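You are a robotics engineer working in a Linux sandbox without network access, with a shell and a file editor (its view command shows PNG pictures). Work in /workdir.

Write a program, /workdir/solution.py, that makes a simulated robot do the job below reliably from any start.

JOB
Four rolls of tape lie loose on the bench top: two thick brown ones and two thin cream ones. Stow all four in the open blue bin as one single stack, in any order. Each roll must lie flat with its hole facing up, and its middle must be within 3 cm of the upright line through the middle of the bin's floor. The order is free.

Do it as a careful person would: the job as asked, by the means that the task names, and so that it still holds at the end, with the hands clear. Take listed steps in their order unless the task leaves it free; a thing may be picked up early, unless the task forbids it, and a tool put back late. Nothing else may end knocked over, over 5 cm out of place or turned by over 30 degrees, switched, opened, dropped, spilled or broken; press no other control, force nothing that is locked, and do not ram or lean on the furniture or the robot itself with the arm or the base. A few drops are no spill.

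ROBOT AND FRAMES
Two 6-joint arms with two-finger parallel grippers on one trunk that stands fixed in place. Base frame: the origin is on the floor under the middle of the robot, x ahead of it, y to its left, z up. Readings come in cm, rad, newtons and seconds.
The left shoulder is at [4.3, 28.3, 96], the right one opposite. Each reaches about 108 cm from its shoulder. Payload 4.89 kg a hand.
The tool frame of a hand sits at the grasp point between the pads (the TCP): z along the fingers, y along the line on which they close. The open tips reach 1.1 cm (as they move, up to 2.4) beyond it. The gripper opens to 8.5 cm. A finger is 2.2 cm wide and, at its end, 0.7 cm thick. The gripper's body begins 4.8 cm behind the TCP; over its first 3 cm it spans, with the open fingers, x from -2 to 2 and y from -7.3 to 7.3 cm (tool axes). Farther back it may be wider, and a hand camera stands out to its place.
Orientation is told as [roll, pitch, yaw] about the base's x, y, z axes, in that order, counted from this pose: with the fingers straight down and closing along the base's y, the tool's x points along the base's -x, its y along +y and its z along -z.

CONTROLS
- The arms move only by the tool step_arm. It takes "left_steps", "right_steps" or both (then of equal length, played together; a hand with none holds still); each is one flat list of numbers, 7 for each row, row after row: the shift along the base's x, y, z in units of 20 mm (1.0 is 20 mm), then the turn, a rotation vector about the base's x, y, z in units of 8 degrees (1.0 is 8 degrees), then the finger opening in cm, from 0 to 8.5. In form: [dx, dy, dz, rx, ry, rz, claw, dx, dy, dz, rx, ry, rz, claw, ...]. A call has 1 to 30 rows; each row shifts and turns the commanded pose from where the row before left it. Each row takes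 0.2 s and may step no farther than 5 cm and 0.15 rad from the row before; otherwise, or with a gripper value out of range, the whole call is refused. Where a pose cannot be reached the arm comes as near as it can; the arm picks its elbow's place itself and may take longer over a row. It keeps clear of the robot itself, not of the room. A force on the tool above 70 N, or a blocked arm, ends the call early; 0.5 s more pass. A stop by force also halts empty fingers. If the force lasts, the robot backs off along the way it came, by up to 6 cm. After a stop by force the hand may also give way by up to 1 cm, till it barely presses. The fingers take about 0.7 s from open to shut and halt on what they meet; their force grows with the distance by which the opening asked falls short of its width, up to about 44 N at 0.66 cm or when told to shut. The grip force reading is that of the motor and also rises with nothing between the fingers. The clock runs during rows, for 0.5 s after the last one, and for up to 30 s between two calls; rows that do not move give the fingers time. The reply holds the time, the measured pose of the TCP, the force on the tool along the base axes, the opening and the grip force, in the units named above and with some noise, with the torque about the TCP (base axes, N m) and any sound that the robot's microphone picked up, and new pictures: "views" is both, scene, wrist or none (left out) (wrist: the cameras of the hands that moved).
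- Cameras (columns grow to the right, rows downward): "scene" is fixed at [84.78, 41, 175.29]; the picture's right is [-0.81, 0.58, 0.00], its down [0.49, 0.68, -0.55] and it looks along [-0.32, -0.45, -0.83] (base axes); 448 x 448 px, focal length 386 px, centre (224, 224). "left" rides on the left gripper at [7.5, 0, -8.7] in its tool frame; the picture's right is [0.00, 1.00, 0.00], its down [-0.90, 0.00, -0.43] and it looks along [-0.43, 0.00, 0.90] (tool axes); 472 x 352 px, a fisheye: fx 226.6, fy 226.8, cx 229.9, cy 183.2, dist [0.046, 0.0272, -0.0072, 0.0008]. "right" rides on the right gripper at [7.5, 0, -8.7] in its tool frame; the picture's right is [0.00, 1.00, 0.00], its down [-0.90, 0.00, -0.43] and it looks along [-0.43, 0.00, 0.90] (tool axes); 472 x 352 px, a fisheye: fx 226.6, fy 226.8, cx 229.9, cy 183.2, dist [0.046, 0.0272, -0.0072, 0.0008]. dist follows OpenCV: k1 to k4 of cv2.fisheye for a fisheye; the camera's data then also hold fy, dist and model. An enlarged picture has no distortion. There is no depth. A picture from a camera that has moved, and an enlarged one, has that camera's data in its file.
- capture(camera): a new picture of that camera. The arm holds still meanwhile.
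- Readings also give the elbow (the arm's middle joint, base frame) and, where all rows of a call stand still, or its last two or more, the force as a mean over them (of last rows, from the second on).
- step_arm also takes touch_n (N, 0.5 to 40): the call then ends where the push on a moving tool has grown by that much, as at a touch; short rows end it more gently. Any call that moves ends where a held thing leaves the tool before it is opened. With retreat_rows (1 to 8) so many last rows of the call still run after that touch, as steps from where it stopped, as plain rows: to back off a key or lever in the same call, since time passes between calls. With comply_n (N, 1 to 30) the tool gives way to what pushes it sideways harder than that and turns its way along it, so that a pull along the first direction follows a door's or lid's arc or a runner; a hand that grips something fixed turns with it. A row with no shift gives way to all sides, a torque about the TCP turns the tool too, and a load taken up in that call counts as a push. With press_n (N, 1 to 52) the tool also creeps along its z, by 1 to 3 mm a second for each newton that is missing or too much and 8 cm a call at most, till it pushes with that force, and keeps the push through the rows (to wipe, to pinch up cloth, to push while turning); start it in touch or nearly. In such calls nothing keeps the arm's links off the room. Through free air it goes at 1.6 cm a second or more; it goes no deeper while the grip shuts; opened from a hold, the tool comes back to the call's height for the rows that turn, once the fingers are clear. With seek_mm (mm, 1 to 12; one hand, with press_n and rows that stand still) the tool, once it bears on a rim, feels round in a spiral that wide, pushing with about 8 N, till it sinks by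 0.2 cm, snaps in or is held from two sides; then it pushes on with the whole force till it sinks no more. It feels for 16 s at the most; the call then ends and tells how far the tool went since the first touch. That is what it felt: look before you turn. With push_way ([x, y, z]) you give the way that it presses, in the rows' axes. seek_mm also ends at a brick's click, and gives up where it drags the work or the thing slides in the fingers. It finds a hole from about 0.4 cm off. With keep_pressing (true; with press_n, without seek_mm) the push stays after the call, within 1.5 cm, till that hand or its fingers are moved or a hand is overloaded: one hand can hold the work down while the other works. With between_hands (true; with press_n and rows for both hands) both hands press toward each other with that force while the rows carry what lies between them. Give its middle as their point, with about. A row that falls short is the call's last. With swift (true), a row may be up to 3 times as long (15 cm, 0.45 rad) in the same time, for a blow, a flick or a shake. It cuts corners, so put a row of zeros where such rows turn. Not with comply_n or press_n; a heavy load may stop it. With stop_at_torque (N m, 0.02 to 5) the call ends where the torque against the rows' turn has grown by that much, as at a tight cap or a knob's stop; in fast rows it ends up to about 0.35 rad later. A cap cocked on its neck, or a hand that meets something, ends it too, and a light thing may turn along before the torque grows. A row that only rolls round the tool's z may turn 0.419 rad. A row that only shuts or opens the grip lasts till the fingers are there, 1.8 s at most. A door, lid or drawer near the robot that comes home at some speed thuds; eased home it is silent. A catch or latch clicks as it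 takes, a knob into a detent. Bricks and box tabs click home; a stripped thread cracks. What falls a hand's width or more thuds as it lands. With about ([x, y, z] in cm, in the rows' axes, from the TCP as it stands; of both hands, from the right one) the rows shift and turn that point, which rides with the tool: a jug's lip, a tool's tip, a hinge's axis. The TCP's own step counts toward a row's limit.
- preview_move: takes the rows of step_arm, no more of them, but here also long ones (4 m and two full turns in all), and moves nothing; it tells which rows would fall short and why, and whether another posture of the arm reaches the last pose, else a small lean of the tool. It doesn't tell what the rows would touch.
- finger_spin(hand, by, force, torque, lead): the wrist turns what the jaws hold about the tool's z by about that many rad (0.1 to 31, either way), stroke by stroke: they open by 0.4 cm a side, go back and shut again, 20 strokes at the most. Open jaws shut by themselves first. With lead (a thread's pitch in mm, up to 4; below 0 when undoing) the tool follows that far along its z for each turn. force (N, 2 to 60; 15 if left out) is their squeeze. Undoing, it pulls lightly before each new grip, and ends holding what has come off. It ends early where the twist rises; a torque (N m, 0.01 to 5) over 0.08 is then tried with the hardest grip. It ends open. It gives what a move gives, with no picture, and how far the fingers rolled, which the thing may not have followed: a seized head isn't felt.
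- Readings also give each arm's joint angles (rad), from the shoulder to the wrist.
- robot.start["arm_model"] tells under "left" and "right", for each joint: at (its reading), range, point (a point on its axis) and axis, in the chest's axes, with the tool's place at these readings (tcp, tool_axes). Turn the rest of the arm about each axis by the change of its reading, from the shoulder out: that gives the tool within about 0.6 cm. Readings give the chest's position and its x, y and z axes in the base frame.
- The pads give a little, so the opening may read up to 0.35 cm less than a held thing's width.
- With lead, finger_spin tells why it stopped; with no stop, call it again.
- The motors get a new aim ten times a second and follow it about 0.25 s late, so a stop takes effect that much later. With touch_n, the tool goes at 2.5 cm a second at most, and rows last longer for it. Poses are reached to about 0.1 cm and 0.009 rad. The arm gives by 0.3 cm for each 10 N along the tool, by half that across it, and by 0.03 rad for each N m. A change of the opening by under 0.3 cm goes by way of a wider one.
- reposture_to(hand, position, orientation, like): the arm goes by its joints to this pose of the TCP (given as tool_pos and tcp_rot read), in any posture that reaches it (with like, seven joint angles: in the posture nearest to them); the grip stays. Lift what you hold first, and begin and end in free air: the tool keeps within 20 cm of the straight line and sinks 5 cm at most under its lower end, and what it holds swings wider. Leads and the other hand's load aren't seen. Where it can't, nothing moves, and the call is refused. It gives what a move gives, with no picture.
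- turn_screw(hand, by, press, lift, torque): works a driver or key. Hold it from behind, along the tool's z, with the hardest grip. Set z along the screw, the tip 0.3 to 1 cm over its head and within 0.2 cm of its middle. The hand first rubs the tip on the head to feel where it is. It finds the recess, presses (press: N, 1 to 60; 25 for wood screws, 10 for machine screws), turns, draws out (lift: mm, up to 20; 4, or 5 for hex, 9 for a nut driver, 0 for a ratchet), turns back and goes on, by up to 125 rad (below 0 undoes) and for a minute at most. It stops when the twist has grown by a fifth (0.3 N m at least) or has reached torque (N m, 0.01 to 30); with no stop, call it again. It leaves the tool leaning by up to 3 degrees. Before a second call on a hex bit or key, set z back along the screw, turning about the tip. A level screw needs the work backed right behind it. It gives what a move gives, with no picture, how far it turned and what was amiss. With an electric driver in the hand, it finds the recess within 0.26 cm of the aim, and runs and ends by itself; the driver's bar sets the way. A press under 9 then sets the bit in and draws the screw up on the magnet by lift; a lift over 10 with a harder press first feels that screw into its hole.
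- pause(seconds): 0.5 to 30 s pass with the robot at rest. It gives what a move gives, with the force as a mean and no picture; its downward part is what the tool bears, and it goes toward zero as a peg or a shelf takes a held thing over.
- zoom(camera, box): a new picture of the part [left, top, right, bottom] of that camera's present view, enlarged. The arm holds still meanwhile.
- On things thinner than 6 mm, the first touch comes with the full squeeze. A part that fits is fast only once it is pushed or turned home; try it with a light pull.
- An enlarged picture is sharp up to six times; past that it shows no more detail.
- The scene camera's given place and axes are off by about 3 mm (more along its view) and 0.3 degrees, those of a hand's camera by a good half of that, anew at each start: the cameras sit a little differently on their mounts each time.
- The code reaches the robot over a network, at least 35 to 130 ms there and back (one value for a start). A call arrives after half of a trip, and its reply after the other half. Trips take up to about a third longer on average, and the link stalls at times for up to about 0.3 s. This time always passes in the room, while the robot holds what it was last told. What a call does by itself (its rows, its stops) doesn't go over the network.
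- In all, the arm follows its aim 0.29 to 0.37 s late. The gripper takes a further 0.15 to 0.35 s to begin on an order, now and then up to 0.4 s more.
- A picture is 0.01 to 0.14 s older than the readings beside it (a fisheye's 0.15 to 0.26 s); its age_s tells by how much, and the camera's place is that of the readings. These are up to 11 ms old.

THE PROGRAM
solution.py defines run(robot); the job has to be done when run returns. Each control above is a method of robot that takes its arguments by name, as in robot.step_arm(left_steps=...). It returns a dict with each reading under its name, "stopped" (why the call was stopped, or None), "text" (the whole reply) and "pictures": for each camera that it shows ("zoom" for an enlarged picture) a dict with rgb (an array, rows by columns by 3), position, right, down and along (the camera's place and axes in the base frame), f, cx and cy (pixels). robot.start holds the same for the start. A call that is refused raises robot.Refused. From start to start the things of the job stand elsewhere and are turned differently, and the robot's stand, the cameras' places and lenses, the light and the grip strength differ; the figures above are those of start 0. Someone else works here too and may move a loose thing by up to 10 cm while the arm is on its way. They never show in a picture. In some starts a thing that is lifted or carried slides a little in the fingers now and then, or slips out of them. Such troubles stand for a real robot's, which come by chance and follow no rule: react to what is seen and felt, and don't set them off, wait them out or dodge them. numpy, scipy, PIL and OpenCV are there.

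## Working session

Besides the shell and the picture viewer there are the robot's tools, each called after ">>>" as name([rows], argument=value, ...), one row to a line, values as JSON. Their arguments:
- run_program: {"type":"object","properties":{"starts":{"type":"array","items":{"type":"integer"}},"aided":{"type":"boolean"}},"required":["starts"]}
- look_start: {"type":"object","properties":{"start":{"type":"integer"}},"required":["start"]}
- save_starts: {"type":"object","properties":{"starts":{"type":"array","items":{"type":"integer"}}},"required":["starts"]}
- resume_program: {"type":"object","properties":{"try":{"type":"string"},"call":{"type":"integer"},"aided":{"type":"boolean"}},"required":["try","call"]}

Start 0 reads:
time: 0.0
left_tool_pos: [51.22, 22.81, 117.92]
left_tcp_rot: [0.0, 0.0, 0.0]
left_wrist_force: [-0.7, -0.7, 0.0]
left_wrist_torque: [0.02, 0.02, 0.01]
left_width: 8.52
left_finger_force: 0.0
left_joint angles: [0.126, -0.042, 0.0, 1.518, 1.477, 1.571, 0.126]
left_elbow: [4.26, 41.55, 138.56]
right_tool_pos: [49.05, -27.09, 123.37]
right_tcp_rot: [0.0, 0.0, 0.0]
right_wrist_force: [0.1, -0.6, -0.2]
right_wrist_torque: [0.02, -0.01, 0.01]
right_width: 8.53
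right_finger_force: 0.1
right_joint angles: [0.035, -0.106, 0.0, 1.438, 1.33, 1.571, 0.035]
right_elbow: [1.27, -41.54, 138.29]
chest position: [-0.01, 0.0, 95.98]
chest axes: [[1.0, 0.0, 0.0], [0.0, 1.0, 0.0], [0.0, 0.0, 1.0]]
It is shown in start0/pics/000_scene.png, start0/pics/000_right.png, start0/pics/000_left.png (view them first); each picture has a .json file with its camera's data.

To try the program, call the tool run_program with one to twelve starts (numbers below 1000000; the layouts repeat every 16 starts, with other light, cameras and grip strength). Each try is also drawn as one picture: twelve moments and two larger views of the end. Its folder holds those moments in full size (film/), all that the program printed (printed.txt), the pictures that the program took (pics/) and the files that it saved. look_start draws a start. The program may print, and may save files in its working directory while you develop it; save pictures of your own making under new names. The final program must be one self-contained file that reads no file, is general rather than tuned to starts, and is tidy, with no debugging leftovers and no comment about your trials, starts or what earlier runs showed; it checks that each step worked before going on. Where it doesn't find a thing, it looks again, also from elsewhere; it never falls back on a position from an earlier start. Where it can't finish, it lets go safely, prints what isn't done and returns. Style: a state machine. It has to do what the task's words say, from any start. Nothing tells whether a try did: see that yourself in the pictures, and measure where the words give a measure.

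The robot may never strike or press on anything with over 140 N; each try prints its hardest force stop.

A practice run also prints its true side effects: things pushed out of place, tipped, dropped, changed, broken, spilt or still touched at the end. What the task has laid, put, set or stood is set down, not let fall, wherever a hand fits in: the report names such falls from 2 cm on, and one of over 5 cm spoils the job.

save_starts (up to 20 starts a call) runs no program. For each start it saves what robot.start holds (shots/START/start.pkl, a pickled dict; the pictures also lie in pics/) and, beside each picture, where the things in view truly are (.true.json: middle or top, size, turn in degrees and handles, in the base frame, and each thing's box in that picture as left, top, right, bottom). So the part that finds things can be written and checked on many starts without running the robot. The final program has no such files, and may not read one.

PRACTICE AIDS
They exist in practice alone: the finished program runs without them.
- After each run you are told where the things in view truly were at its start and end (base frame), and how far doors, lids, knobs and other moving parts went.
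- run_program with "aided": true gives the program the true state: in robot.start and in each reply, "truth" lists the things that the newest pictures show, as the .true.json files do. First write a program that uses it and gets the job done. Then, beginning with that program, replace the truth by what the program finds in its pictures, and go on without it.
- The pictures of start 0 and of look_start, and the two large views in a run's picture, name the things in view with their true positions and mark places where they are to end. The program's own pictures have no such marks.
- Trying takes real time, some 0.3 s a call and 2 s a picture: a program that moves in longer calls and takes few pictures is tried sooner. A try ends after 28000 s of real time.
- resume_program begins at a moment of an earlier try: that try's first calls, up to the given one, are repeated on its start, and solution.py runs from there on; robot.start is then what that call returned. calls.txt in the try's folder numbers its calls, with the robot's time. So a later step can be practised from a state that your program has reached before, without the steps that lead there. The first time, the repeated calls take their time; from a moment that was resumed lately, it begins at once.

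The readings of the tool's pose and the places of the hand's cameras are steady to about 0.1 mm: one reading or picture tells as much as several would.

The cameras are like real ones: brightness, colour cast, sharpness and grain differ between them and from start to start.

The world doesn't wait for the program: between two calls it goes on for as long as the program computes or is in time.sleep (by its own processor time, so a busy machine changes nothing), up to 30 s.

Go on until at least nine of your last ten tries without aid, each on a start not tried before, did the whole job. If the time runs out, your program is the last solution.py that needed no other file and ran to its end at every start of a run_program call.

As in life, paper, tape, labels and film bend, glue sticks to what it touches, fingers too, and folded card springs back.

```bash
cd /workdir; ls -laR . | head -60; cat start0/pics/*.json; nproc; free -g; python3 -c "import cv2, scipy, numpy; print(cv2.__version__, scipy.__version__, numpy.__version__)"
```

```text
.:
total 16
drwxr-xr-x  4 agent agent 4096 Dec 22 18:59 .
drwxr-xr-x 22 root  root  4096 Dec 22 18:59 ..
drwxr-xr-x  2 agent agent 4096 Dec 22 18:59 pics
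drwxr-xr-x  3 agent agent 4096 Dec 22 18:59 start0

./pics:
total 8
drwxr-xr-x 2 agent agent 4096 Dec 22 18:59 .
drwxr-xr-x 4 agent agent 4096 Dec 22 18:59 ..

./start0:
total 12
drwxr-xr-x 3 agent agent 4096 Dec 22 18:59 .
drwxr-xr-x 4 agent agent 4096 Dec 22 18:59 ..
drwxr-xr-x 2 agent agent 4096 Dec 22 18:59 pics

./start0/pics:
total 740
drwxr-xr-x 2 agent agent   4096 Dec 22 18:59 .
drwxr-xr-x 3 agent agent   4096 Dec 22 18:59 ..
-rw-r--r-- 1 agent agent    267 Jan  1  1970 000_left.json
-rw-r--r-- 1 agent agent 211328 Jan  1  1970 000_left.png
-rw-r--r-- 1 agent agent    269 Jan  1  1970 000_right.json
-rw-r--r-- 1 agent agent 211001 Jan  1  1970 000_right.png
-rw-r--r-- 1 agent agent    192 Jan  1  1970 000_scene.json
-rw-r--r-- 1 agent agent 307480 Jan  1  1970 000_scene.png
{"position": [43.69, 22.76, 126.6], "right": [0.0001, 1.0, 0.0001], "down": [0.9035, -0.0002, 0.4286], "along": [0.4286, 0.0001, -0.9035], "f": 226.6, "cx": 229.9, "cy": 183.2, "fy": 226.8, "dist": [0.046, 0.0272, -0.0072, 0.0008], "model": "fisheye", "age_s": 0.225}{"position": [41.51, -27.11, 132.18], "right": [0.0002, 1.0, 0.0004], "down": [0.9034, -0.0003, 0.4288], "along": [0.4288, 0.0003, -0.9034], "f": 226.6, "cx": 229.9, "cy": 183.2, "fy": 226.8, "dist": [0.046, 0.0272, -0.0072, 0.0008], "model": "fisheye", "age_s": 0.236}{"position": [84.78, 41.0, 175.29], "right": [-0.812, 0.5837, 0.0], "down": [0.4863, 0.6766, -0.5529], "along": [-0.3227, -0.449, -0.8332], "f": 386.4, "cx": 224.0, "cy": 224.0, "age_s": 0.07}2
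               total        used        free      shared  buff/cache   available
Mem:               3           0           3           0           0           3
Swap:              0           0           0
4.12.0 1.16.1 2.3.5
```

View /workdir/start0/pics/000_scene.png

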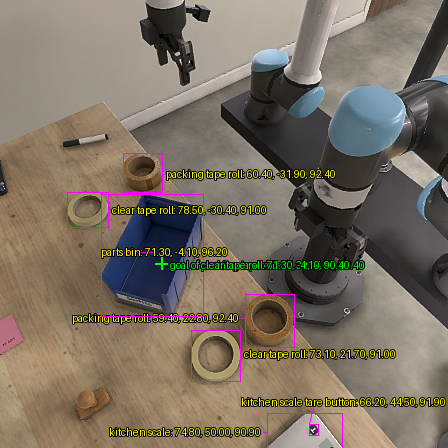

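View /workdir/start0/pics/000_right.png

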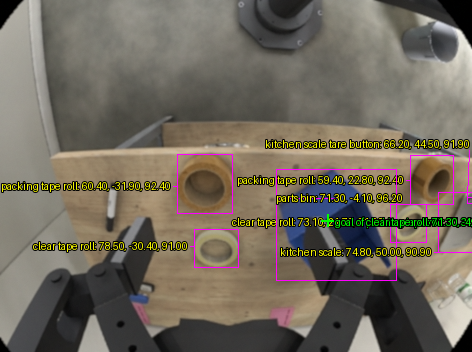

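View /workdir/start0/pics/000_left.png

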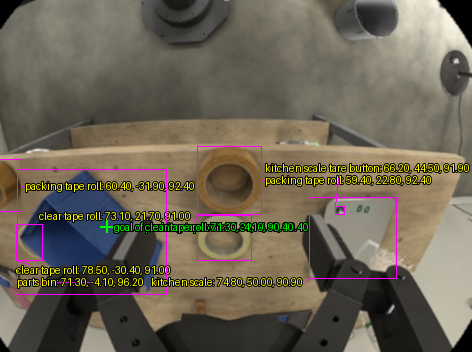

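>>> save_starts(starts=[0,1,2,3,4,5,6,7,8,9,10,11,12,13,14,15])

```text
shots/0: start.pkl, pics/000_scene.true.json, pics/000_right.true.json, pics/000_left.true.json
shots/1: start.pkl, pics/000_scene.true.json, pics/000_right.true.json, pics/000_left.true.json
shots/2: start.pkl, pics/000_scene.true.json, pics/000_right.true.json, pics/000_left.true.json
shots/3: start.pkl, pics/000_scene.true.json, pics/000_right.true.json, pics/000_left.true.json
shots/4: start.pkl, pics/000_scene.true.json, pics/000_right.true.json, pics/000_left.true.json
shots/5: start.pkl, pics/000_scene.true.json, pics/000_right.true.json, pics/000_left.true.json
shots/6: start.pkl, pics/000_scene.true.json, pics/000_right.true.json, pics/000_left.true.json
shots/7: start.pkl, pics/000_scene.true.json, pics/000_right.true.json, pics/000_left.true.json
shots/8: start.pkl, pics/000_scene.true.json, pics/000_right.true.json, pics/000_left.true.json
shots/9: start.pkl, pics/000_scene.true.json, pics/000_right.true.json, pics/000_left.true.json
shots/10: start.pkl, pics/000_scene.true.json, pics/000_right.true.json, pics/000_left.true.json
shots/11: start.pkl, pics/000_scene.true.json, pics/000_right.true.json, pics/000_left.true.json
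shots/12: start.pkl, pics/000_scene.true.json, pics/000_right.true.json, pics/000_left.true.json
shots/13: start.pkl, pics/000_scene.true.json, pics/000_right.true.json, pics/000_left.true.json
shots/14: start.pkl, pics/000_scene.true.json, pics/000_right.true.json, pics/000_left.true.json
shots/15: start.pkl, pics/000_scene.true.json, pics/000_right.true.json, pics/000_left.true.json
```

```bash
cd /workdir; ls -R shots/0; cat shots/0/pics/000_scene.true.json; echo; python3 -c "
import pickle,numpy as np
d=pickle.load(open('shots/0/start.pkl','rb'))
for k,v in d.items():
    if k=='pictures':
        for c,p in v.items():
            print(c,{a:(b.shape if hasattr(b,'shape') and b.ndim==3 else b) for a,b in p.items()})
    else: print(k,':',v)
"
```

```text
shots/0:
pics
start.pkl

shots/0/pics:
000_left.json
000_left.png
000_left.true.json
000_right.json
000_right.png
000_right.true.json
000_scene.json
000_scene.png
000_scene.true.json
{"time_s": 0.0, "things": [{"name": "packing tape roll", "centre": [59.4, 22.8, 92.4], "size": [10.4, 10.4, 4.8], "yaw": -97.0, "tilt": 0, "foot_top_z": [90.0, 94.8], "box": [245, 294, 294, 347]}, {"name": "blue bin", "top": [71.3, -4.1, 90.4], "size": [13.6, 22.1], "yaw": 128.0}, {"name": "packing tape roll", "centre": [60.4, -31.9, 92.4], "size": [10.4, 10.4, 4.8], "yaw": 73.0, "tilt": 0, "foot_top_z": [90.0, 94.8], "box": [123, 153, 162, 192]}, {"name": "clear tape roll", "centre": [78.5, -30.4, 91.0], "size": [10.4, 10.4, 1.9], "yaw": -95.0, "tilt": 0, "foot_top_z": [90.0, 91.9], "box": [67, 192, 108, 227]}, {"name": "clear tape roll", "centre": [73.1, 21.7, 91.0], "size": [10.4, 10.4, 1.9], "yaw": 6.0, "tilt": 0, "foot_top_z": [90.0, 91.9], "box": [191, 330, 240, 381]}, {"name": "kitchen scale tare button", "centre": [66.2, 44.5,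 91.9], "handles": [[66.2, 44.5, 92.1]], "moves": "slides", "axis": [0.0, 0.0, -1.0], "now": -0.0, "shut_open": [0.0, 0.2], "box": [309, 424, 318, 435]}, {"name": "parts bin", "centre": [71.3, -4.1, 96.2], "size": [15.0, 23.5, 12.5], "yaw": 128.0, "tilt": 0, "foot_top_z": [90.0, 102.5], "handles": [[80.3, 2.9, 96.5]], "box": [101, 194, 203, 316]}, {"name": "kitchen scale", "centre": [74.8, 50.0, 90.9], "size": [17.0, 22.0, 1.8], "yaw": -90.0, "tilt": 0, "foot_top_z": [90.0, 91.8], "box": [267, 413, 342, 448]}]}
stopped : None
text : time: 0.0
left_tool_pos: [51.22, 22.81, 117.92]
left_tcp_rot: [0.0, 0.0, 0.0]
left_wrist_force: [-0.7, -0.7, 0.0]
left_wrist_torque: [0.02, 0.02, 0.01]
left_width: 8.52
left_finger_force: 0.0
left_joint angles: [0.126, -0.042, 0.0, 1.518, 1.477, 1.571, 0.126]
left_elbow: [4.26, 41.55, 138.56]
right_tool_pos: [49.05, -27.09, 123.37]
right_tcp_rot: [0.0, 0.0, 0.0]
right_wrist_force: [0.1, -0.6, -0.2]
right_wrist_torque: [0.02, -0.01, 0.01]
right_width: 8.53
right_finger_force: 0.1
right_joint angles: [0.035, -0.106, 0.0, 1.438, 1.33, 1.571, 0.035]
right_elbow: [1.27, -41.54, 138.29]
chest position: [-0.01, 0.0, 95.98]
chest axes: [[1.0, 0.0, 0.0], [0.0, 1.0, 0.0], [0.0, 0.0, 1.0]]
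time : 0.0
left_tool_pos : [51.22, 22.81, 117.92]
left_tcp_rot : [0.0, 0.0, 0.0]
left_wrist_force : [-0.7, -0.7, 0.0]
left_wrist_torque : [0.02, 0.02, 0.01]
left_width : 8.52
left_finger_force : 0.0
left_joint angles : [0.126, -0.042, 0.0, 1.518, 1.477, 1.571, 0.126]
left_elbow : [4.26, 41.55, 138.56]
right_tool_pos : [49.05, -27.09, 123.37]
right_tcp_rot : [0.0, 0.0, 0.0]
right_wrist_force : [0.1, -0.6, -0.2]
right_wrist_torque : [0.02, -0.01, 0.01]
right_width : 8.53
right_finger_force : 0.1
right_joint angles : [0.035, -0.106, 0.0, 1.438, 1.33, 1.571, 0.035]
right_elbow : [1.27, -41.54, 138.29]
chest position : [-0.01, 0.0, 95.98]
chest axes : [[1.0, 0.0, 0.0], [0.0, 1.0, 0.0], [0.0, 0.0, 1.0]]
scene {'position': array([ 84.78,  41.  , 175.29]), 'right': array([-0.812 ,  0.5837,  0.    ]), 'down': array([ 0.4863,  0.6766, -0.5529]), 'along': array([-0.3227, -0.449 , -0.8332]), 'f': 386.4, 'cx': 224.0, 'cy': 224.0, 'age_s': 0.07, 'rgb': (448, 448, 3)}
right {'position': array([ 41.51, -27.11, 132.18]), 'right': array([2.e-04, 1.e+00, 4.e-04]), 'down': array([ 9.034e-01, -3.000e-04,  4.288e-01]), 'along': array([ 4.288e-01,  3.000e-04, -9.034e-01]), 'f': 226.6, 'cx': 229.9, 'cy': 183.2, 'fy': 226.8, 'dist': array([ 0.046 ,  0.0272, -0.0072,  0.0008]), 'model': 'fisheye', 'age_s': 0.236, 'rgb': (352, 472, 3)}
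left {'position': array([ 43.69,  22.76, 126.6 ]), 'right': array([1.e-04, 1.e+00, 1.e-04]), 'down': array([ 9.035e-01, -2.000e-04,  4.286e-01]), 'along': array([ 4.286e-01,  1.000e-04, -9.035e-01]), 'f': 226.6, 'cx': 229.9, 'cy': 183.2, 'fy': 226.8, 'dist': array([ 0.046 ,  0.0272, -0.0072,  0.0008]), 'model': 'fisheye', 'age_s': 0.225, 'rgb': (352, 472, 3)}
arm_model : {'left': {'at': [0.12549, -0.04154, 0.0, 1.51896, 1.47742, 1.57062, 0.12549], 'range': [[-2.96706, 2.96706], [-1.65806, 1.95477], [0.0, 0.0], [0.03491, 2.86234], [-1.15192, 4.76475], [-2.96706, 2.96706], [-3.05433, 3.05433]], 'point': [[6.0, 42.0, 0.0], [4.27, 28.31, 0.0], [4.27, 28.31, 0.0], [4.16, 41.53, 42.46], [42.88, 36.64, 46.12], [41.29, 24.04, 46.12], [51.21, 22.79, 36.12]], 'axis': [[0.0, 0.0, -1.0], [0.1252, 0.9921, 0.0], [0.0, 0.0, 0.0], [0.1252, 0.9921, 0.0], [-0.1252, -0.9921, 0.0], [0.9921, -0.1252, 0.0], [0.0, 0.0001, 1.0]], 'slides': [False, False, False, False, False, False, False], 'tcp': [51.21, 22.79, 21.91], 'tool_axes': [[-1.0, 0.0, 0.0], [0.0, 1.0, -0.0001], [0.0, -0.0001, -1.0]]}, 'right': {'at': [0.03438, -0.10681, 0.0, 1.43745, 1.33064, 1.5708, 0.03421], 'range': [[-2.96706, 2.96706], [-1.65806, 1.95477], [0.0, 0.0], [0.03491, 2.86234], [-1.15192, 4.76475], [-2.96706, 2.96706], [-3.05433, 3.05433]], 'point': [[6.0, -42.0, 0.0], [5.53, -28.21, 0.0], [5.53, -28.21, 0.0], [1.45, -41.46, 42.26], [39.5, -40.15, 51.58], [39.07, -27.46, 51.58], [49.06, -27.11, 41.58]], 'axis': [[0.0, 0.0, 1.0], [-0.0343, 0.9994, 0.0], [0.0, 0.0, 0.0], [-0.0343, 0.9994, 0.0], [0.0343, -0.9994, 0.0], [-0.9994, -0.0343, 0.0], [0.0, 0.0001, -1.0]], 'slides': [False, False, False, False, False, False, False], 'tcp': [49.06, -27.11, 27.38], 'tool_axes': [[-1.0, 0.0, 0.0], [0.0, 1.0, 0.0001], [0.0, 0.0001, -1.0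]]}}
```

```bash
cd /workdir; python3 -c "
import json,pickle,numpy as np
from PIL import Image
for s in range(16):
    d=pickle.load(open(f'shots/{s}/start.pkl','rb'))
    print('==',s,d['left_tool_pos'],d['right_tool_pos'],d['left_tcp_rot'],d['chest position'],d['pictures']['scene']['position'],d['pictures']['scene']['along'],d['pictures']['scene']['f'])
    seen={}
    for c in ['scene','left','right']:
        for t in json.load(open(f'shots/{s}/pics/000_{c}.true.json'))['things']:
            k=(t['name'],tuple(t.get('centre',t.get('top'))))
            seen.setdefault(k,[t,[]])[1].append(c)
    for k,(t,cs) in sorted(seen.items()):
        print('   ',k,t.get('size'),t.get('yaw'),t.get('foot_top_z'),cs)
for name,rng in [('a',range(0,8)),('b',range(8,16))]:
    im=Image.new('RGB',(448*4,448*2))
    for i,s in enumerate(rng):
        d=pickle.load(open(f'shots/{s}/start.pkl','rb'))
        im.paste(Image.fromarray(d['pictures']['scene']['rgb']),(448*(i%4),448*(i//4)))
    im.save(f'/tmp/scene_{name}.png')
"
```

```text
== 0 [51.22, 22.81, 117.92] [49.05, -27.09, 123.37] [0.0, 0.0, 0.0] [-0.01, 0.0, 95.98] [ 84.78  41.   175.29] [-0.3227 -0.449  -0.8332] 386.4
    ('blue bin', (71.3, -4.1, 90.4)) [13.6, 22.1] 128.0 None ['scene', 'left', 'right']
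    ('clear tape roll', (73.1, 21.7, 91.0)) [10.4, 10.4, 1.9] 6.0 [90.0, 91.9] ['scene', 'left', 'right']
    ('clear tape roll', (78.5, -30.4, 91.0)) [10.4, 10.4, 1.9] -95.0 [90.0, 91.9] ['scene', 'left', 'right']
    ('kitchen scale', (74.8, 50.0, 90.9)) [17.0, 22.0, 1.8] -90.0 [90.0, 91.8] ['scene', 'left', 'right']
    ('kitchen scale tare button', (66.2, 44.5, 91.9)) None None None ['scene', 'left', 'right']
    ('packing tape roll', (59.4, 22.8, 92.4)) [10.4, 10.4, 4.8] -97.0 [90.0, 94.8] ['scene', 'left', 'right']
    ('packing tape roll', (60.4, -31.9, 92.4)) [10.4, 10.4, 4.8] 73.0 [90.0, 94.8] ['scene', 'left', 'right']
    ('parts bin', (71.3, -4.1, 96.2)) [15.0, 23.5, 12.5] 128.0 [90.0, 102.5] ['scene', 'left', 'right']
== 1 [44.21, 17.15, 122.75] [52.86, -18.67, 116.62] [0.0, 0.0, 0.0] [0.01, 0.0, 96.01] [ 81.27  56.66 184.1 ] [-0.167  -0.5081 -0.845 ] 388.2
    ('blue bin', (76.3, -5.2, 90.4)) [13.6, 22.1] -72.0 None ['scene', 'left', 'right']
    ('clear tape roll', (90.9, 30.0, 91.0)) [10.4, 10.4, 1.9] -38.0 [90.0, 91.9] ['scene', 'left', 'right']
    ('clear tape roll', (98.0, -36.0, 91.0)) [10.4, 10.4, 1.9] -64.0 [90.0, 91.9] ['scene', 'left', 'right']
    ('marker pen', (67.8, -50.0, 90.9)) [13.5, 2.0, 1.8] -20.0 [90.0, 91.8] ['scene', 'left', 'right']
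    ('packing tape roll', (60.6, -29.0, 92.4)) [10.4, 10.4, 4.8] 11.0 [90.0, 94.8] ['scene', 'left', 'right']
    ('packing tape roll', (66.6, 37.5, 92.4)) [10.4, 10.4, 4.8] 19.0 [90.0, 94.8] ['scene', 'left', 'right']
    ('parts bin', (76.3, -5.2, 96.2)) [15.0, 23.5, 12.5] -72.0 [90.0, 102.5] ['scene', 'left', 'right']
    ('right dispatch bench drawer', (74.6, -22.9, 77.8)) None None None ['scene', 'left', 'right']
== 2 [53.36, 17.2, 113.87] [57.67, -23.19, 115.29] [0.0, 0.0, 0.0] [0.01, -0.0, 96.01] [ 96.47  53.11 183.6 ] [-0.2878 -0.5056 -0.8134] 351.7
    ('blue bin', (70.1, -4.9, 90.4)) [13.6, 22.1] 162.0 None ['scene', 'left', 'right']
    ('clear tape roll', (66.5, 16.2, 91.0)) [10.4, 10.4, 1.9] 15.0 [90.0, 91.9] ['scene', 'left', 'right']
    ('clear tape roll', (102.9, -27.8, 91.0)) [10.4, 10.4, 1.9] -144.0 [90.0, 91.9] ['scene', 'left', 'right']
    ('kitchen scale tare button', (66.2, 49.5, 91.9)) None None None ['scene', 'left', 'right']
    ('marker pen', (67.8, -50.0, 90.9)) [13.5, 2.0, 1.8] -20.0 [90.0, 91.8] ['scene', 'left', 'right']
    ('packing tape roll', (66.5, 33.1, 92.4)) [10.4, 10.4, 4.8] 174.0 [90.0, 94.8] ['scene', 'left', 'right']
    ('packing tape roll', (75.5, -35.3, 92.4)) [10.4, 10.4, 4.8] -84.0 [90.0, 94.8] ['scene', 'left', 'right']
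    ('parts bin', (70.1, -4.9, 96.2)) [15.0, 23.5, 12.5] 162.0 [90.0, 102.5] ['scene', 'left', 'right']
    ('right dispatch bench drawer', (74.6, -22.9, 77.8)) None None None ['scene', 'left', 'right']
== 3 [43.13, 19.73, 123.1] [45.35, -13.89, 123.21] [0.0, 0.0, 0.0] [-0.0, -0.0, 96.0] [101.47  62.49 159.43] [-0.4401 -0.5955 -0.6721] 455.2
    ('clear tape roll', (71.6, -37.1, 91.0)) [10.4, 10.4, 1.9] 82.0 [90.0, 91.9] ['scene', 'left', 'right']
    ('clear tape roll', (83.1, 20.4, 91.0)) [10.4, 10.4, 1.9] -83.0 [90.0, 91.9] ['scene', 'left', 'right']
    ('packing tape roll', (73.4, -11.8, 92.4)) [10.4, 10.4, 4.8] -115.0 [90.0, 94.8] ['scene', 'left', 'right']
    ('packing tape roll', (74.9, 33.3, 92.4)) [10.4, 10.4, 4.8] 90.0 [90.0, 94.8] ['scene', 'left', 'right']
== 4 [53.3, 17.33, 115.47] [52.59, -19.47, 113.5] [0.0, 0.0, 0.0] [0.0, -0.01, 96.02] [106.94 -40.22 176.26] [-0.4402  0.3725 -0.817 ] 387.4
    ('blue bin', (66.7, -2.6, 90.4)) [13.6, 22.1] -123.0 None ['scene', 'left', 'right']
    ('clear tape roll', (79.7, 28.8, 91.0)) [10.4, 10.4, 1.9] -69.0 [90.0, 91.9] ['scene', 'left', 'right']
    ('clear tape roll', (97.2, -26.7, 91.0)) [10.4, 10.4, 1.9] -171.0 [90.0, 91.9] ['scene', 'left', 'right']
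    ('kitchen scale tare button', (66.2, 44.5, 91.9)) None None None ['scene', 'left', 'right']
    ('marker pen', (67.8, -55.0, 90.9)) [13.5, 2.0, 1.8] -20.0 [90.0, 91.8] ['scene', 'left', 'right']
    ('packing tape roll', (60.1, 25.1, 92.4)) [10.4, 10.4, 4.8] -66.0 [90.0, 94.8] ['scene', 'left', 'right']
    ('packing tape roll', (64.9, -26.9, 92.4)) [10.4, 10.4, 4.8] 119.0 [90.0, 94.8] ['scene', 'left', 'right']
    ('parts bin', (66.7, -2.6, 96.2)) [15.0, 23.5, 12.5] -123.0 [90.0, 102.5] ['scene', 'left', 'right']
    ('right dispatch bench drawer', (74.6, -27.9, 77.8)) None None None ['scene', 'left', 'right']
== 5 [53.19, 17.66, 118.73] [47.82, -29.23, 113.19] [0.0, 0.0, 0.0] [-0.01, 0.0, 96.02] [ 82.05 -87.06 162.59] [-0.1397  0.7659 -0.6276] 529.1
    ('clear tape roll', (90.0, -25.8, 91.0)) [10.4, 10.4, 1.9] -34.0 [90.0, 91.9] ['scene', 'left', 'right']
    ('clear tape roll', (99.1, 23.8, 91.0)) [10.4, 10.4, 1.9] -109.0 [90.0, 91.9] ['scene', 'left', 'right']
    ('kitchen scale tare button', (66.2, 44.5, 91.9)) None None None ['scene', 'left', 'right']
    ('marker pen', (67.8, -55.0, 90.9)) [13.5, 2.0, 1.8] -20.0 [90.0, 91.8] ['scene', 'left', 'right']
    ('packing tape roll', (63.4, 7.0, 92.4)) [10.4, 10.4, 4.8] -132.0 [90.0, 94.8] ['scene', 'left', 'right']
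    ('packing tape roll', (72.9, -37.3, 92.4)) [10.4, 10.4, 4.8] -37.0 [90.0, 94.8] ['scene', 'left', 'right']
    ('right dispatch bench drawer', (74.6, -27.9, 77.8)) None None None ['scene', 'left', 'right']
== 6 [50.71, 23.86, 114.31] [50.8, -23.76, 117.84] [0.0, 0.0, 0.0] [-0.01, -0.01, 96.0] [ 105.4  -110.72  180.79] [-0.2636  0.7654 -0.5871] 615.4
    ('blue bin', (83.7, -1.6, 90.4)) [13.6, 22.1] 28.0 None ['scene', 'left', 'right']
    ('clear tape roll', (80.5, -22.4, 91.0)) [10.4, 10.4, 1.9] -175.0 [90.0, 91.9] ['scene', 'left', 'right']
    ('clear tape roll', (92.1, 32.0, 91.0)) [10.4, 10.4, 1.9] -32.0 [90.0, 91.9] ['scene', 'left', 'right']
    ('kitchen scale', (74.8, 50.0, 90.9)) [17.0, 22.0, 1.8] -90.0 [90.0, 91.8] ['scene', 'left', 'right']
    ('kitchen scale tare button', (66.2, 44.5, 91.9)) None None None ['scene', 'left', 'right']
    ('marker pen', (67.8, -55.0, 90.9)) [13.5, 2.0, 1.8] -20.0 [90.0, 91.8] ['scene', 'left', 'right']
    ('packing tape roll', (71.4, 31.1, 92.4)) [10.4, 10.4, 4.8] 33.0 [90.0, 94.8] ['scene', 'left', 'right']
    ('packing tape roll', (78.4, -40.8, 92.4)) [10.4, 10.4, 4.8] -148.0 [90.0, 94.8] ['scene', 'left', 'right']
== 7 [45.04, 14.9, 122.04] [48.1, -28.8, 121.19] [0.0, 0.0, 0.0] [0.01, 0.01, 96.02] [106.74 -58.28 169.6 ] [-0.5272  0.4583 -0.7156] 448.3
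    ('blue bin', (76.7, -14.8, 90.4)) [13.6, 22.1] -111.0 None ['scene', 'left', 'right']
    ('clear tape roll', (64.3, 10.8, 91.0)) [10.4, 10.4, 1.9] 121.0 [90.0, 91.9] ['scene', 'left', 'right']
    ('clear tape roll', (81.6, -37.3, 91.0)) [10.4, 10.4, 1.9] 93.0 [90.0, 91.9] ['scene', 'left', 'right']
    ('kitchen scale tare button', (66.2, 39.5, 91.9)) None None None ['scene', 'left', 'right']
    ('packing tape roll', (59.5, -41.1, 92.4)) [10.4, 10.4, 4.8] 9.0 [90.0, 94.8] ['scene', 'left', 'right']
    ('packing tape roll', (62.8, 29.2, 92.4)) [10.4, 10.4, 4.8] -88.0 [90.0, 94.8] ['scene', 'left', 'right']
    ('parts bin', (76.7, -14.8, 96.2)) [15.0, 23.5, 12.5] -111.0 [90.0, 102.5] ['scene', 'left', 'right']
== 8 [38.3, 6.26, 121.13] [53.95, -39.23, 112.84] [0.0, 0.0, 0.0] [0.0, -0.0, 96.01] [ 59.43 -72.63 172.54] [ 0.1353  0.6459 -0.7513] 420.9
    ('clear tape roll', (80.5, 12.2, 91.0)) [10.4, 10.4, 1.9] 54.0 [90.0, 91.9] ['scene', 'left', 'right']
    ('clear tape roll', (92.1, -38.6, 91.0)) [10.4, 10.4, 1.9] 103.0 [90.0, 91.9] ['scene', 'left', 'right']
    ('marker pen', (67.8, -60.0, 90.9)) [13.5, 2.0, 1.8] -20.0 [90.0, 91.8] ['scene', 'left', 'right']
    ('packing tape roll', (64.0, 28.0, 92.4)) [10.4, 10.4, 4.8] 161.0 [90.0, 94.8] ['scene', 'left', 'right']
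    ('packing tape roll', (64.2, -38.6, 92.4)) [10.4, 10.4, 4.8] 50.0 [90.0, 94.8] ['scene', 'left', 'right']
    ('parts bin', (72.4, -20.1, 96.2)) [15.0, 23.5, 12.5] 99.0 [90.0, 102.5] ['scene', 'left', 'right']
    ('right dispatch bench drawer', (74.6, -32.9, 77.8)) None None None ['scene', 'left', 'right']
== 9 [51.66, 21.77, 116.94] [51.34, -22.49, 117.94] [0.0, 0.0, 0.0] [-0.03, 0.01, 96.0] [105.34  52.71 169.14] [-0.4317 -0.5047 -0.7476] 407.9
    ('clear tape roll', (79.6, 16.1, 91.0)) [10.4, 10.4, 1.9] -136.0 [90.0, 91.9] ['scene', 'left', 'right']
    ('clear tape roll', (84.4, -30.2, 91.0)) [10.4, 10.4, 1.9] 78.0 [90.0, 91.9] ['scene', 'left', 'right']
    ('kitchen scale', (74.8, 50.0, 90.9)) [17.0, 22.0, 1.8] -90.0 [90.0, 91.8] ['scene', 'left', 'right']
    ('kitchen scale tare button', (66.2, 44.5, 91.9)) None None None ['scene', 'left', 'right']
    ('packing tape roll', (66.1, -38.2, 92.4)) [10.4, 10.4, 4.8] -86.0 [90.0, 94.8] ['scene', 'left', 'right']
    ('packing tape roll', (76.0, 33.5, 92.4)) [10.4, 10.4, 4.8] -101.0 [90.0, 94.8] ['scene', 'left', 'right']
    ('parts bin', (77.8, -4.2, 96.2)) [15.0, 23.5, 12.5] -87.0 [90.0, 102.5] ['scene', 'left', 'right']
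== 10 [56.08, 20.94, 113.91] [49.22, -26.81, 119.72] [0.0, 0.0, 0.0] [-0.0, 0.01, 96.0] [ 81.73 -59.2  181.85] [-0.1663  0.5578 -0.8132] 405.7
    ('blue bin', (73.8, 1.3, 90.4)) [13.6, 22.1] -174.0 None ['scene', 'left', 'right']
    ('clear tape roll', (84.7, 22.8, 91.0)) [10.4, 10.4, 1.9] 105.0 [90.0, 91.9] ['scene', 'left', 'right']
    ('clear tape roll', (101.4, -24.5, 91.0)) [10.4, 10.4, 1.9] -102.0 [90.0, 91.9] ['scene', 'left', 'right']
    ('kitchen scale', (74.8, 50.0, 90.9)) [17.0, 22.0, 1.8] -90.0 [90.0, 91.8] ['scene', 'left', 'right']
    ('kitchen scale tare button', (66.2, 44.5, 91.9)) None None None ['scene', 'left', 'right']
    ('left dispatch bench drawer', (74.6, 37.9, 77.8)) None None None ['scene', 'left', 'right']
    ('marker pen', (67.8, -55.0, 90.9)) [13.5, 2.0, 1.8] -20.0 [90.0, 91.8] ['scene', 'left', 'right']
    ('packing tape roll', (60.8, 25.1, 92.4)) [10.4, 10.4, 4.8] -92.0 [90.0, 94.8] ['scene', 'left', 'right']
    ('packing tape roll', (65.3, -33.0, 92.4)) [10.4, 10.4, 4.8] 84.0 [90.0, 94.8] ['scene', 'left', 'right']
    ('parts bin', (73.8, 1.3, 96.2)) [15.0, 23.5, 12.5] -174.0 [90.0, 102.5] ['scene', 'left', 'right']
== 11 [50.37, 24.57, 116.26] [52.22, -20.36, 118.11] [0.0, 0.0, 0.0] [-0.01, -0.01, 96.0] [103.28 -69.23 164.49] [-0.3718  0.6602 -0.6526] 491.1
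    ('clear tape roll', (81.0, -19.7, 91.0)) [10.4, 10.4, 1.9] -180.0 [90.0, 91.9] ['scene', 'left', 'right']
    ('clear tape roll', (89.3, 24.5, 91.0)) [10.4, 10.4, 1.9] 104.0 [90.0, 91.9] ['scene', 'left', 'right']
    ('kitchen scale', (74.8, 50.0, 90.9)) [17.0, 22.0, 1.8] -90.0 [90.0, 91.8] ['scene', 'left', 'right']
    ('kitchen scale tare button', (66.2, 44.5, 91.9)) None None None ['scene', 'left', 'right']
    ('packing tape roll', (63.8, 23.1, 92.4)) [10.4, 10.4, 4.8] 180.0 [90.0, 94.8] ['scene', 'left', 'right']
    ('packing tape roll', (77.8, -33.6, 92.4)) [10.4, 10.4, 4.8] -121.0 [90.0, 94.8] ['scene', 'left', 'right']
    ('parts bin', (78.3, -1.3, 96.2)) [15.0, 23.5, 12.5] 103.0 [90.0, 102.5] ['scene', 'left', 'right']
== 12 [56.61, 30.32, 118.92] [51.56, -22.03, 119.9] [0.0, 0.0, 0.0] [-0.01, -0.01, 95.99] [ 80.71  74.24 171.11] [-0.1689 -0.663  -0.7293] 408.4
    ('clear tape roll', (76.6, -17.0, 91.0)) [10.4, 10.4, 1.9] 155.0 [90.0, 91.9] ['scene', 'left', 'right']
    ('clear tape roll', (92.5, 32.9, 91.0)) [10.4, 10.4, 1.9] 135.0 [90.0, 91.9] ['scene', 'left', 'right']
    ('kitchen scale', (74.8, 55.0, 90.9)) [17.0, 22.0, 1.8] -90.0 [90.0, 91.8] ['scene', 'left', 'right']
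    ('kitchen scale tare button', (66.2, 49.5, 91.9)) None None None ['scene', 'left', 'right']
    ('marker pen', (67.8, -50.0, 90.9)) [13.5, 2.0, 1.8] -20.0 [90.0, 91.8] ['scene', 'left', 'right']
    ('packing tape roll', (61.0, -33.5, 92.4)) [10.4, 10.4, 4.8] 75.0 [90.0, 94.8] ['scene', 'left', 'right']
    ('packing tape roll', (61.4, 18.0, 92.4)) [10.4, 10.4, 4.8] -144.0 [90.0, 94.8] ['scene', 'left', 'right']
== 13 [54.36, 13.67, 113.87] [50.05, -25.27, 118.94] [0.0, 0.0, 0.0] [0.02, 0.01, 95.99] [101.3  -53.78 179.78] [-0.2793  0.4529 -0.8467] 409.3
    ('blue bin', (75.0, -2.6, 90.4)) [13.6, 22.1] -97.0 None ['scene', 'left', 'right']
    ('clear tape roll', (94.2, 16.1, 91.0)) [10.4, 10.4, 1.9] -108.0 [90.0, 91.9] ['scene', 'left', 'right']
    ('clear tape roll', (98.8, -37.4, 91.0)) [10.4, 10.4, 1.9] 106.0 [90.0, 91.9] ['scene', 'left', 'right']
    ('kitchen scale', (74.8, 45.0, 90.9)) [17.0, 22.0, 1.8] -90.0 [90.0, 91.8] ['scene', 'left', 'right']
    ('kitchen scale tare button', (66.2, 39.5, 91.9)) None None None ['scene', 'left', 'right']
    ('packing tape roll', (69.0, 22.0, 92.4)) [10.4, 10.4, 4.8] 148.0 [90.0, 94.8] ['scene', 'left', 'right']
    ('packing tape roll', (69.7, -22.6, 92.4)) [10.4, 10.4, 4.8] -55.0 [90.0, 94.8] ['scene', 'left', 'right']
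    ('parts bin', (75.0, -2.6, 96.2)) [15.0, 23.5, 12.5] -97.0 [90.0, 102.5] ['scene', 'left', 'right']
== 14 [59.19, 20.7, 113.88] [50.94, -23.42, 114.84] [0.0, 0.0, 0.0] [0.02, -0.01, 95.99] [ 90.62  63.37 157.07] [-0.2295 -0.7242 -0.6503] 457.5
    ('clear tape roll', (81.7, -41.0, 91.0)) [10.4, 10.4, 1.9] 133.0 [90.0, 91.9] ['scene', 'left', 'right']
    ('clear tape roll', (91.3, 19.2, 91.0)) [10.4, 10.4, 1.9] 5.0 [90.0, 91.9] ['scene', 'left', 'right']
    ('kitchen scale', (79.8, 50.0, 90.9)) [17.0, 22.0, 1.8] -90.0 [90.0, 91.8] ['scene', 'left', 'right']
    ('kitchen scale tare button', (71.2, 44.5, 91.9)) None None None ['scene', 'left', 'right']
    ('left dispatch bench drawer', (79.6, 37.9, 77.8)) None None None ['scene', 'left', 'right']
    ('packing tape roll', (71.8, 12.7, 92.4)) [10.4, 10.4, 4.8] 154.0 [90.0, 94.8] ['scene', 'left', 'right']
    ('packing tape roll', (77.3, -24.8, 92.4)) [10.4, 10.4, 4.8] 105.0 [90.0, 94.8] ['scene', 'left', 'right']
    ('parts bin', (76.6, -5.2, 96.2)) [15.0, 23.5, 12.5] -78.0 [90.0, 102.5] ['scene', 'left', 'right']
== 15 [54.82, 11.75, 114.81] [56.48, -31.18, 119.29] [0.0, 0.0, 0.0] [0.0, -0.01, 96.0] [ 95.7  -69.51 170.03] [-0.3295  0.596  -0.7323] 421.0
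    ('blue bin', (77.5, -14.0, 90.4)) [13.6, 22.1] -115.0 None ['scene', 'left', 'right']
    ('clear tape roll', (79.3, -35.3, 91.0)) [10.4, 10.4, 1.9] 104.0 [90.0, 91.9] ['scene', 'left', 'right']
    ('clear tape roll', (90.5, 19.1, 91.0)) [10.4, 10.4, 1.9] 4.0 [90.0, 91.9] ['scene', 'left', 'right']
    ('kitchen scale tare button', (66.2, 39.5, 91.9)) None None None ['scene', 'left', 'right']
    ('marker pen', (67.8, -60.0, 90.9)) [13.5, 2.0, 1.8] -20.0 [90.0, 91.8] ['scene', 'left', 'right']
    ('packing tape roll', (60.5, -34.3, 92.4)) [10.4, 10.4, 4.8] 65.0 [90.0, 94.8] ['scene', 'left', 'right']
    ('packing tape roll', (68.4, 4.7, 92.4)) [10.4, 10.4, 4.8] -86.0 [90.0, 94.8] ['scene', 'left', 'right']
    ('parts bin', (77.5, -14.0, 96.2)) [15.0, 23.5, 12.5] -115.0 [90.0, 102.5] ['scene', 'left', 'right']
```

View /tmp/scene_a.png

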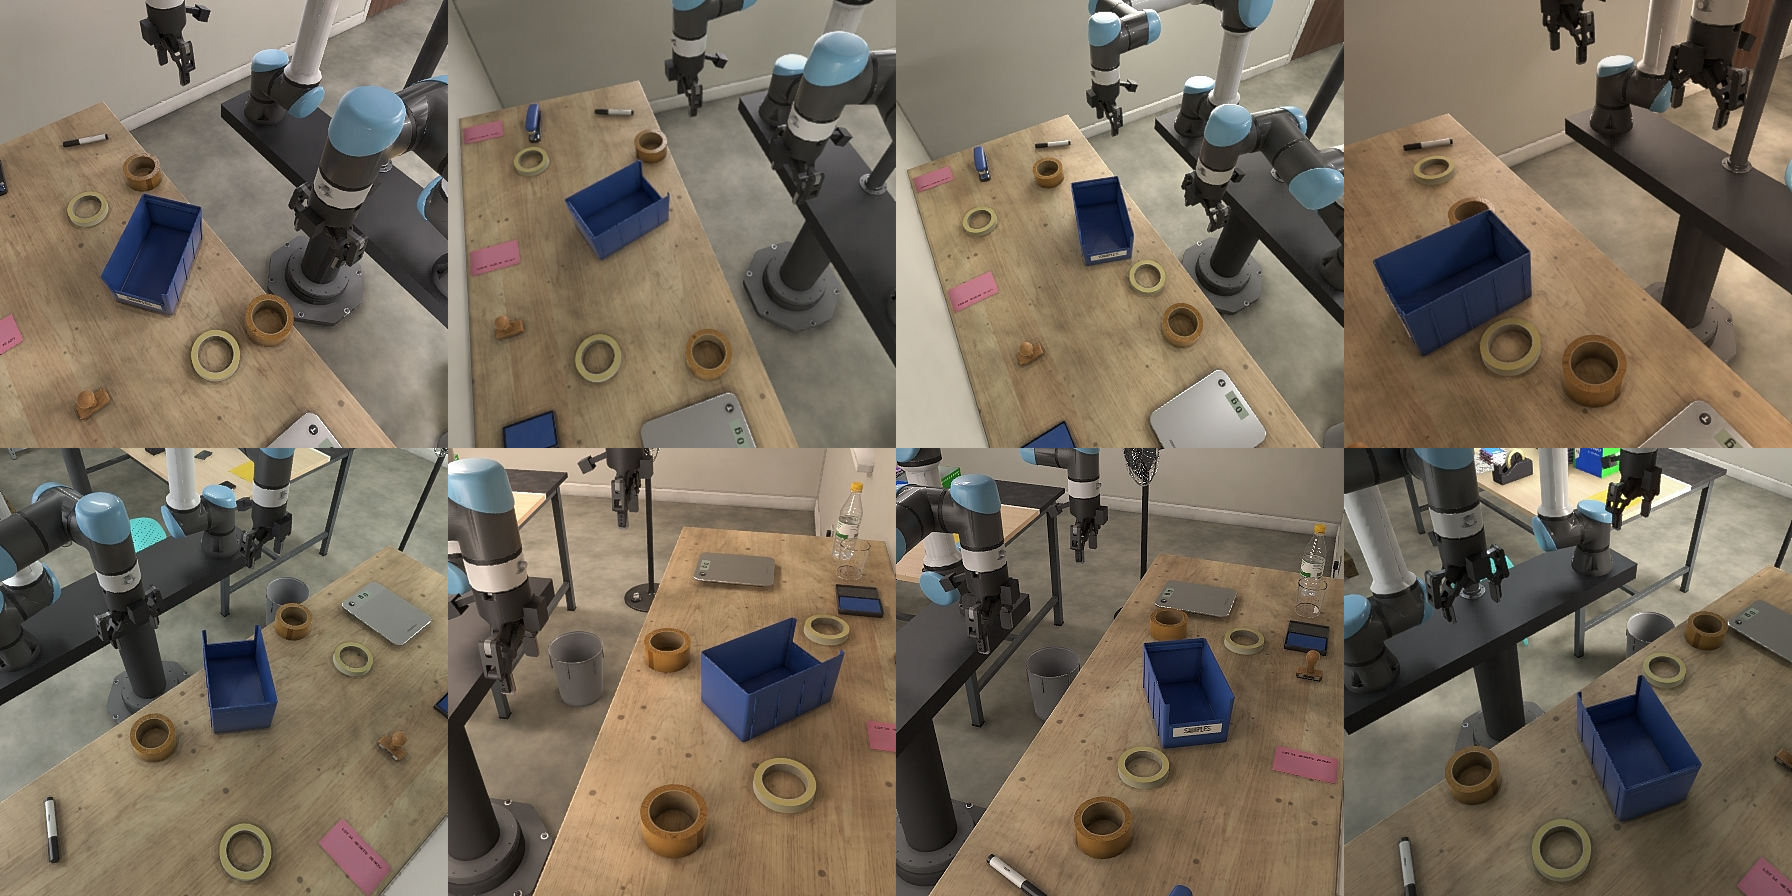

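View /tmp/scene_b.png

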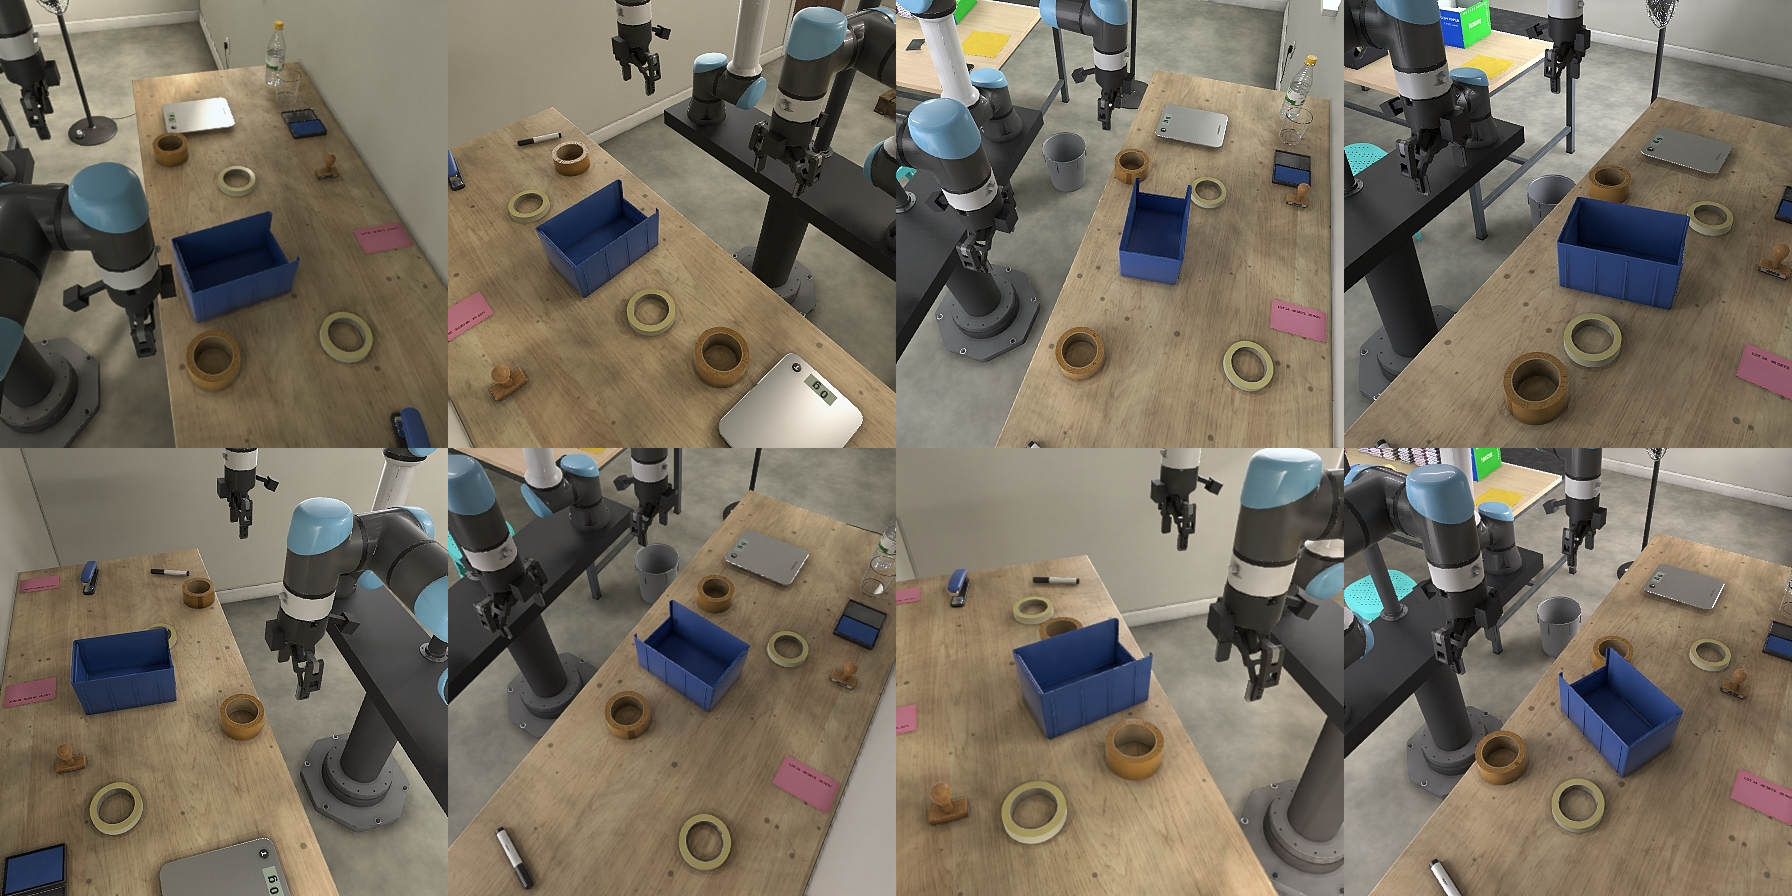

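```bash
mkdir -p /workdir/dev && cd /workdir && cat > dev/base.py <<'EOF'
import numpy as np, pickle
from scipy.spatial.transform import Rotation as Rot
R0=np.diag([-1.,1.,-1.])
def rot_of(rpy): return Rot.from_euler('xyz',rpy).as_matrix()@R0
class H:
    def __init__(s,robot):
        s.r=robot; s.last=robot.start; s.n=0
    def pose(s,h): return np.array(s.last[h+'_tool_pos']),rot_of(s.last[h+'_tcp_rot'])
    def move(s,h,p,R,w,step=4.0,turn=0.13,**kw):
        p0,Ra=s.pose(h); d=np.array(p,float)-p0; rv=Rot.from_matrix(R@Ra.T).as_rotvec()
        n=int(max(1,np.ceil(np.linalg.norm(d)/step),np.ceil(np.linalg.norm(rv)/turn)))
        row=list(d/n/2)+list(rv/n/np.radians(8))+[w]
        while n>0:
            k=min(n,30); n-=k
            s.last=s.r.step_arm(**{h+'_steps':[float(x) for x in row*k]},**kw)
            if s.last['stopped']: break
        print(h,'->',np.round(p,2),s.last[h+'_tool_pos'],s.last[h+'_tcp_rot'],'w',s.last[h+'_width'],s.last[h+'_finger_force'],'F',s.last[h+'_wrist_force'],s.last[h+'_wrist_torque'],s.last['stopped'],s.last['time'])
        return s.last
    def save(s,name,res):
        pickle.dump(res,open(name+'.pkl','wb'))
EOF
cat dev/base.py > solution.py; cat >> solution.py <<'EOF'
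def run(robot):
    h=H(robot)
    print(robot.start.keys())
    print(robot.start['truth'])
    z=robot.zoom(camera='scene',box=[90,180,220,330]); h.save('zbin',z); print(z['text']); print({k:(v.shape if k=='rgb' else v) for k,v in z['pictures']['zoom'].items()})
    z=robot.zoom(camera='scene',box=[180,280,310,400]); h.save('zrolls',z)
    z=robot.zoom(camera='left',box=[170,130,290,270]); h.save('zl',z); print(z['text']); print({k:(v.shape if k=='rgb' else v) for k,v in z['pictures']['zoom'].items()})
    # right hand poses for the left camera
    h.move('right',[60,-15,125],rot_of([0,0,0]),1.5)
    h.move('left',[55,22,135],rot_of([0,0,0]),8.5)
    h.move('left',[58,18,135],rot_of([-1.2,0,0]),8.5)
    c=robot.capture(camera='left'); h.save('side',c); print(c['text'])
    z=robot.zoom(camera='left',box=[130,60,330,260]); h.save('sidez',z)
    h.move('right',[60,-15,125],rot_of([0,0,1.57]),1.5)
    z=robot.zoom(camera='left',box=[130,60,330,260]); h.save('frontz',z)
    h.move('right',[60,-15,125],rot_of([0,0,1.57]),3.5)
    z=robot.zoom(camera='left',box=[130,60,330,260]); h.save('frontz2',z)
    print(robot.preview_move(right_steps=[20,0,-15,0,0,0,3.0]))
EOF
```

```text
(no output)
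```

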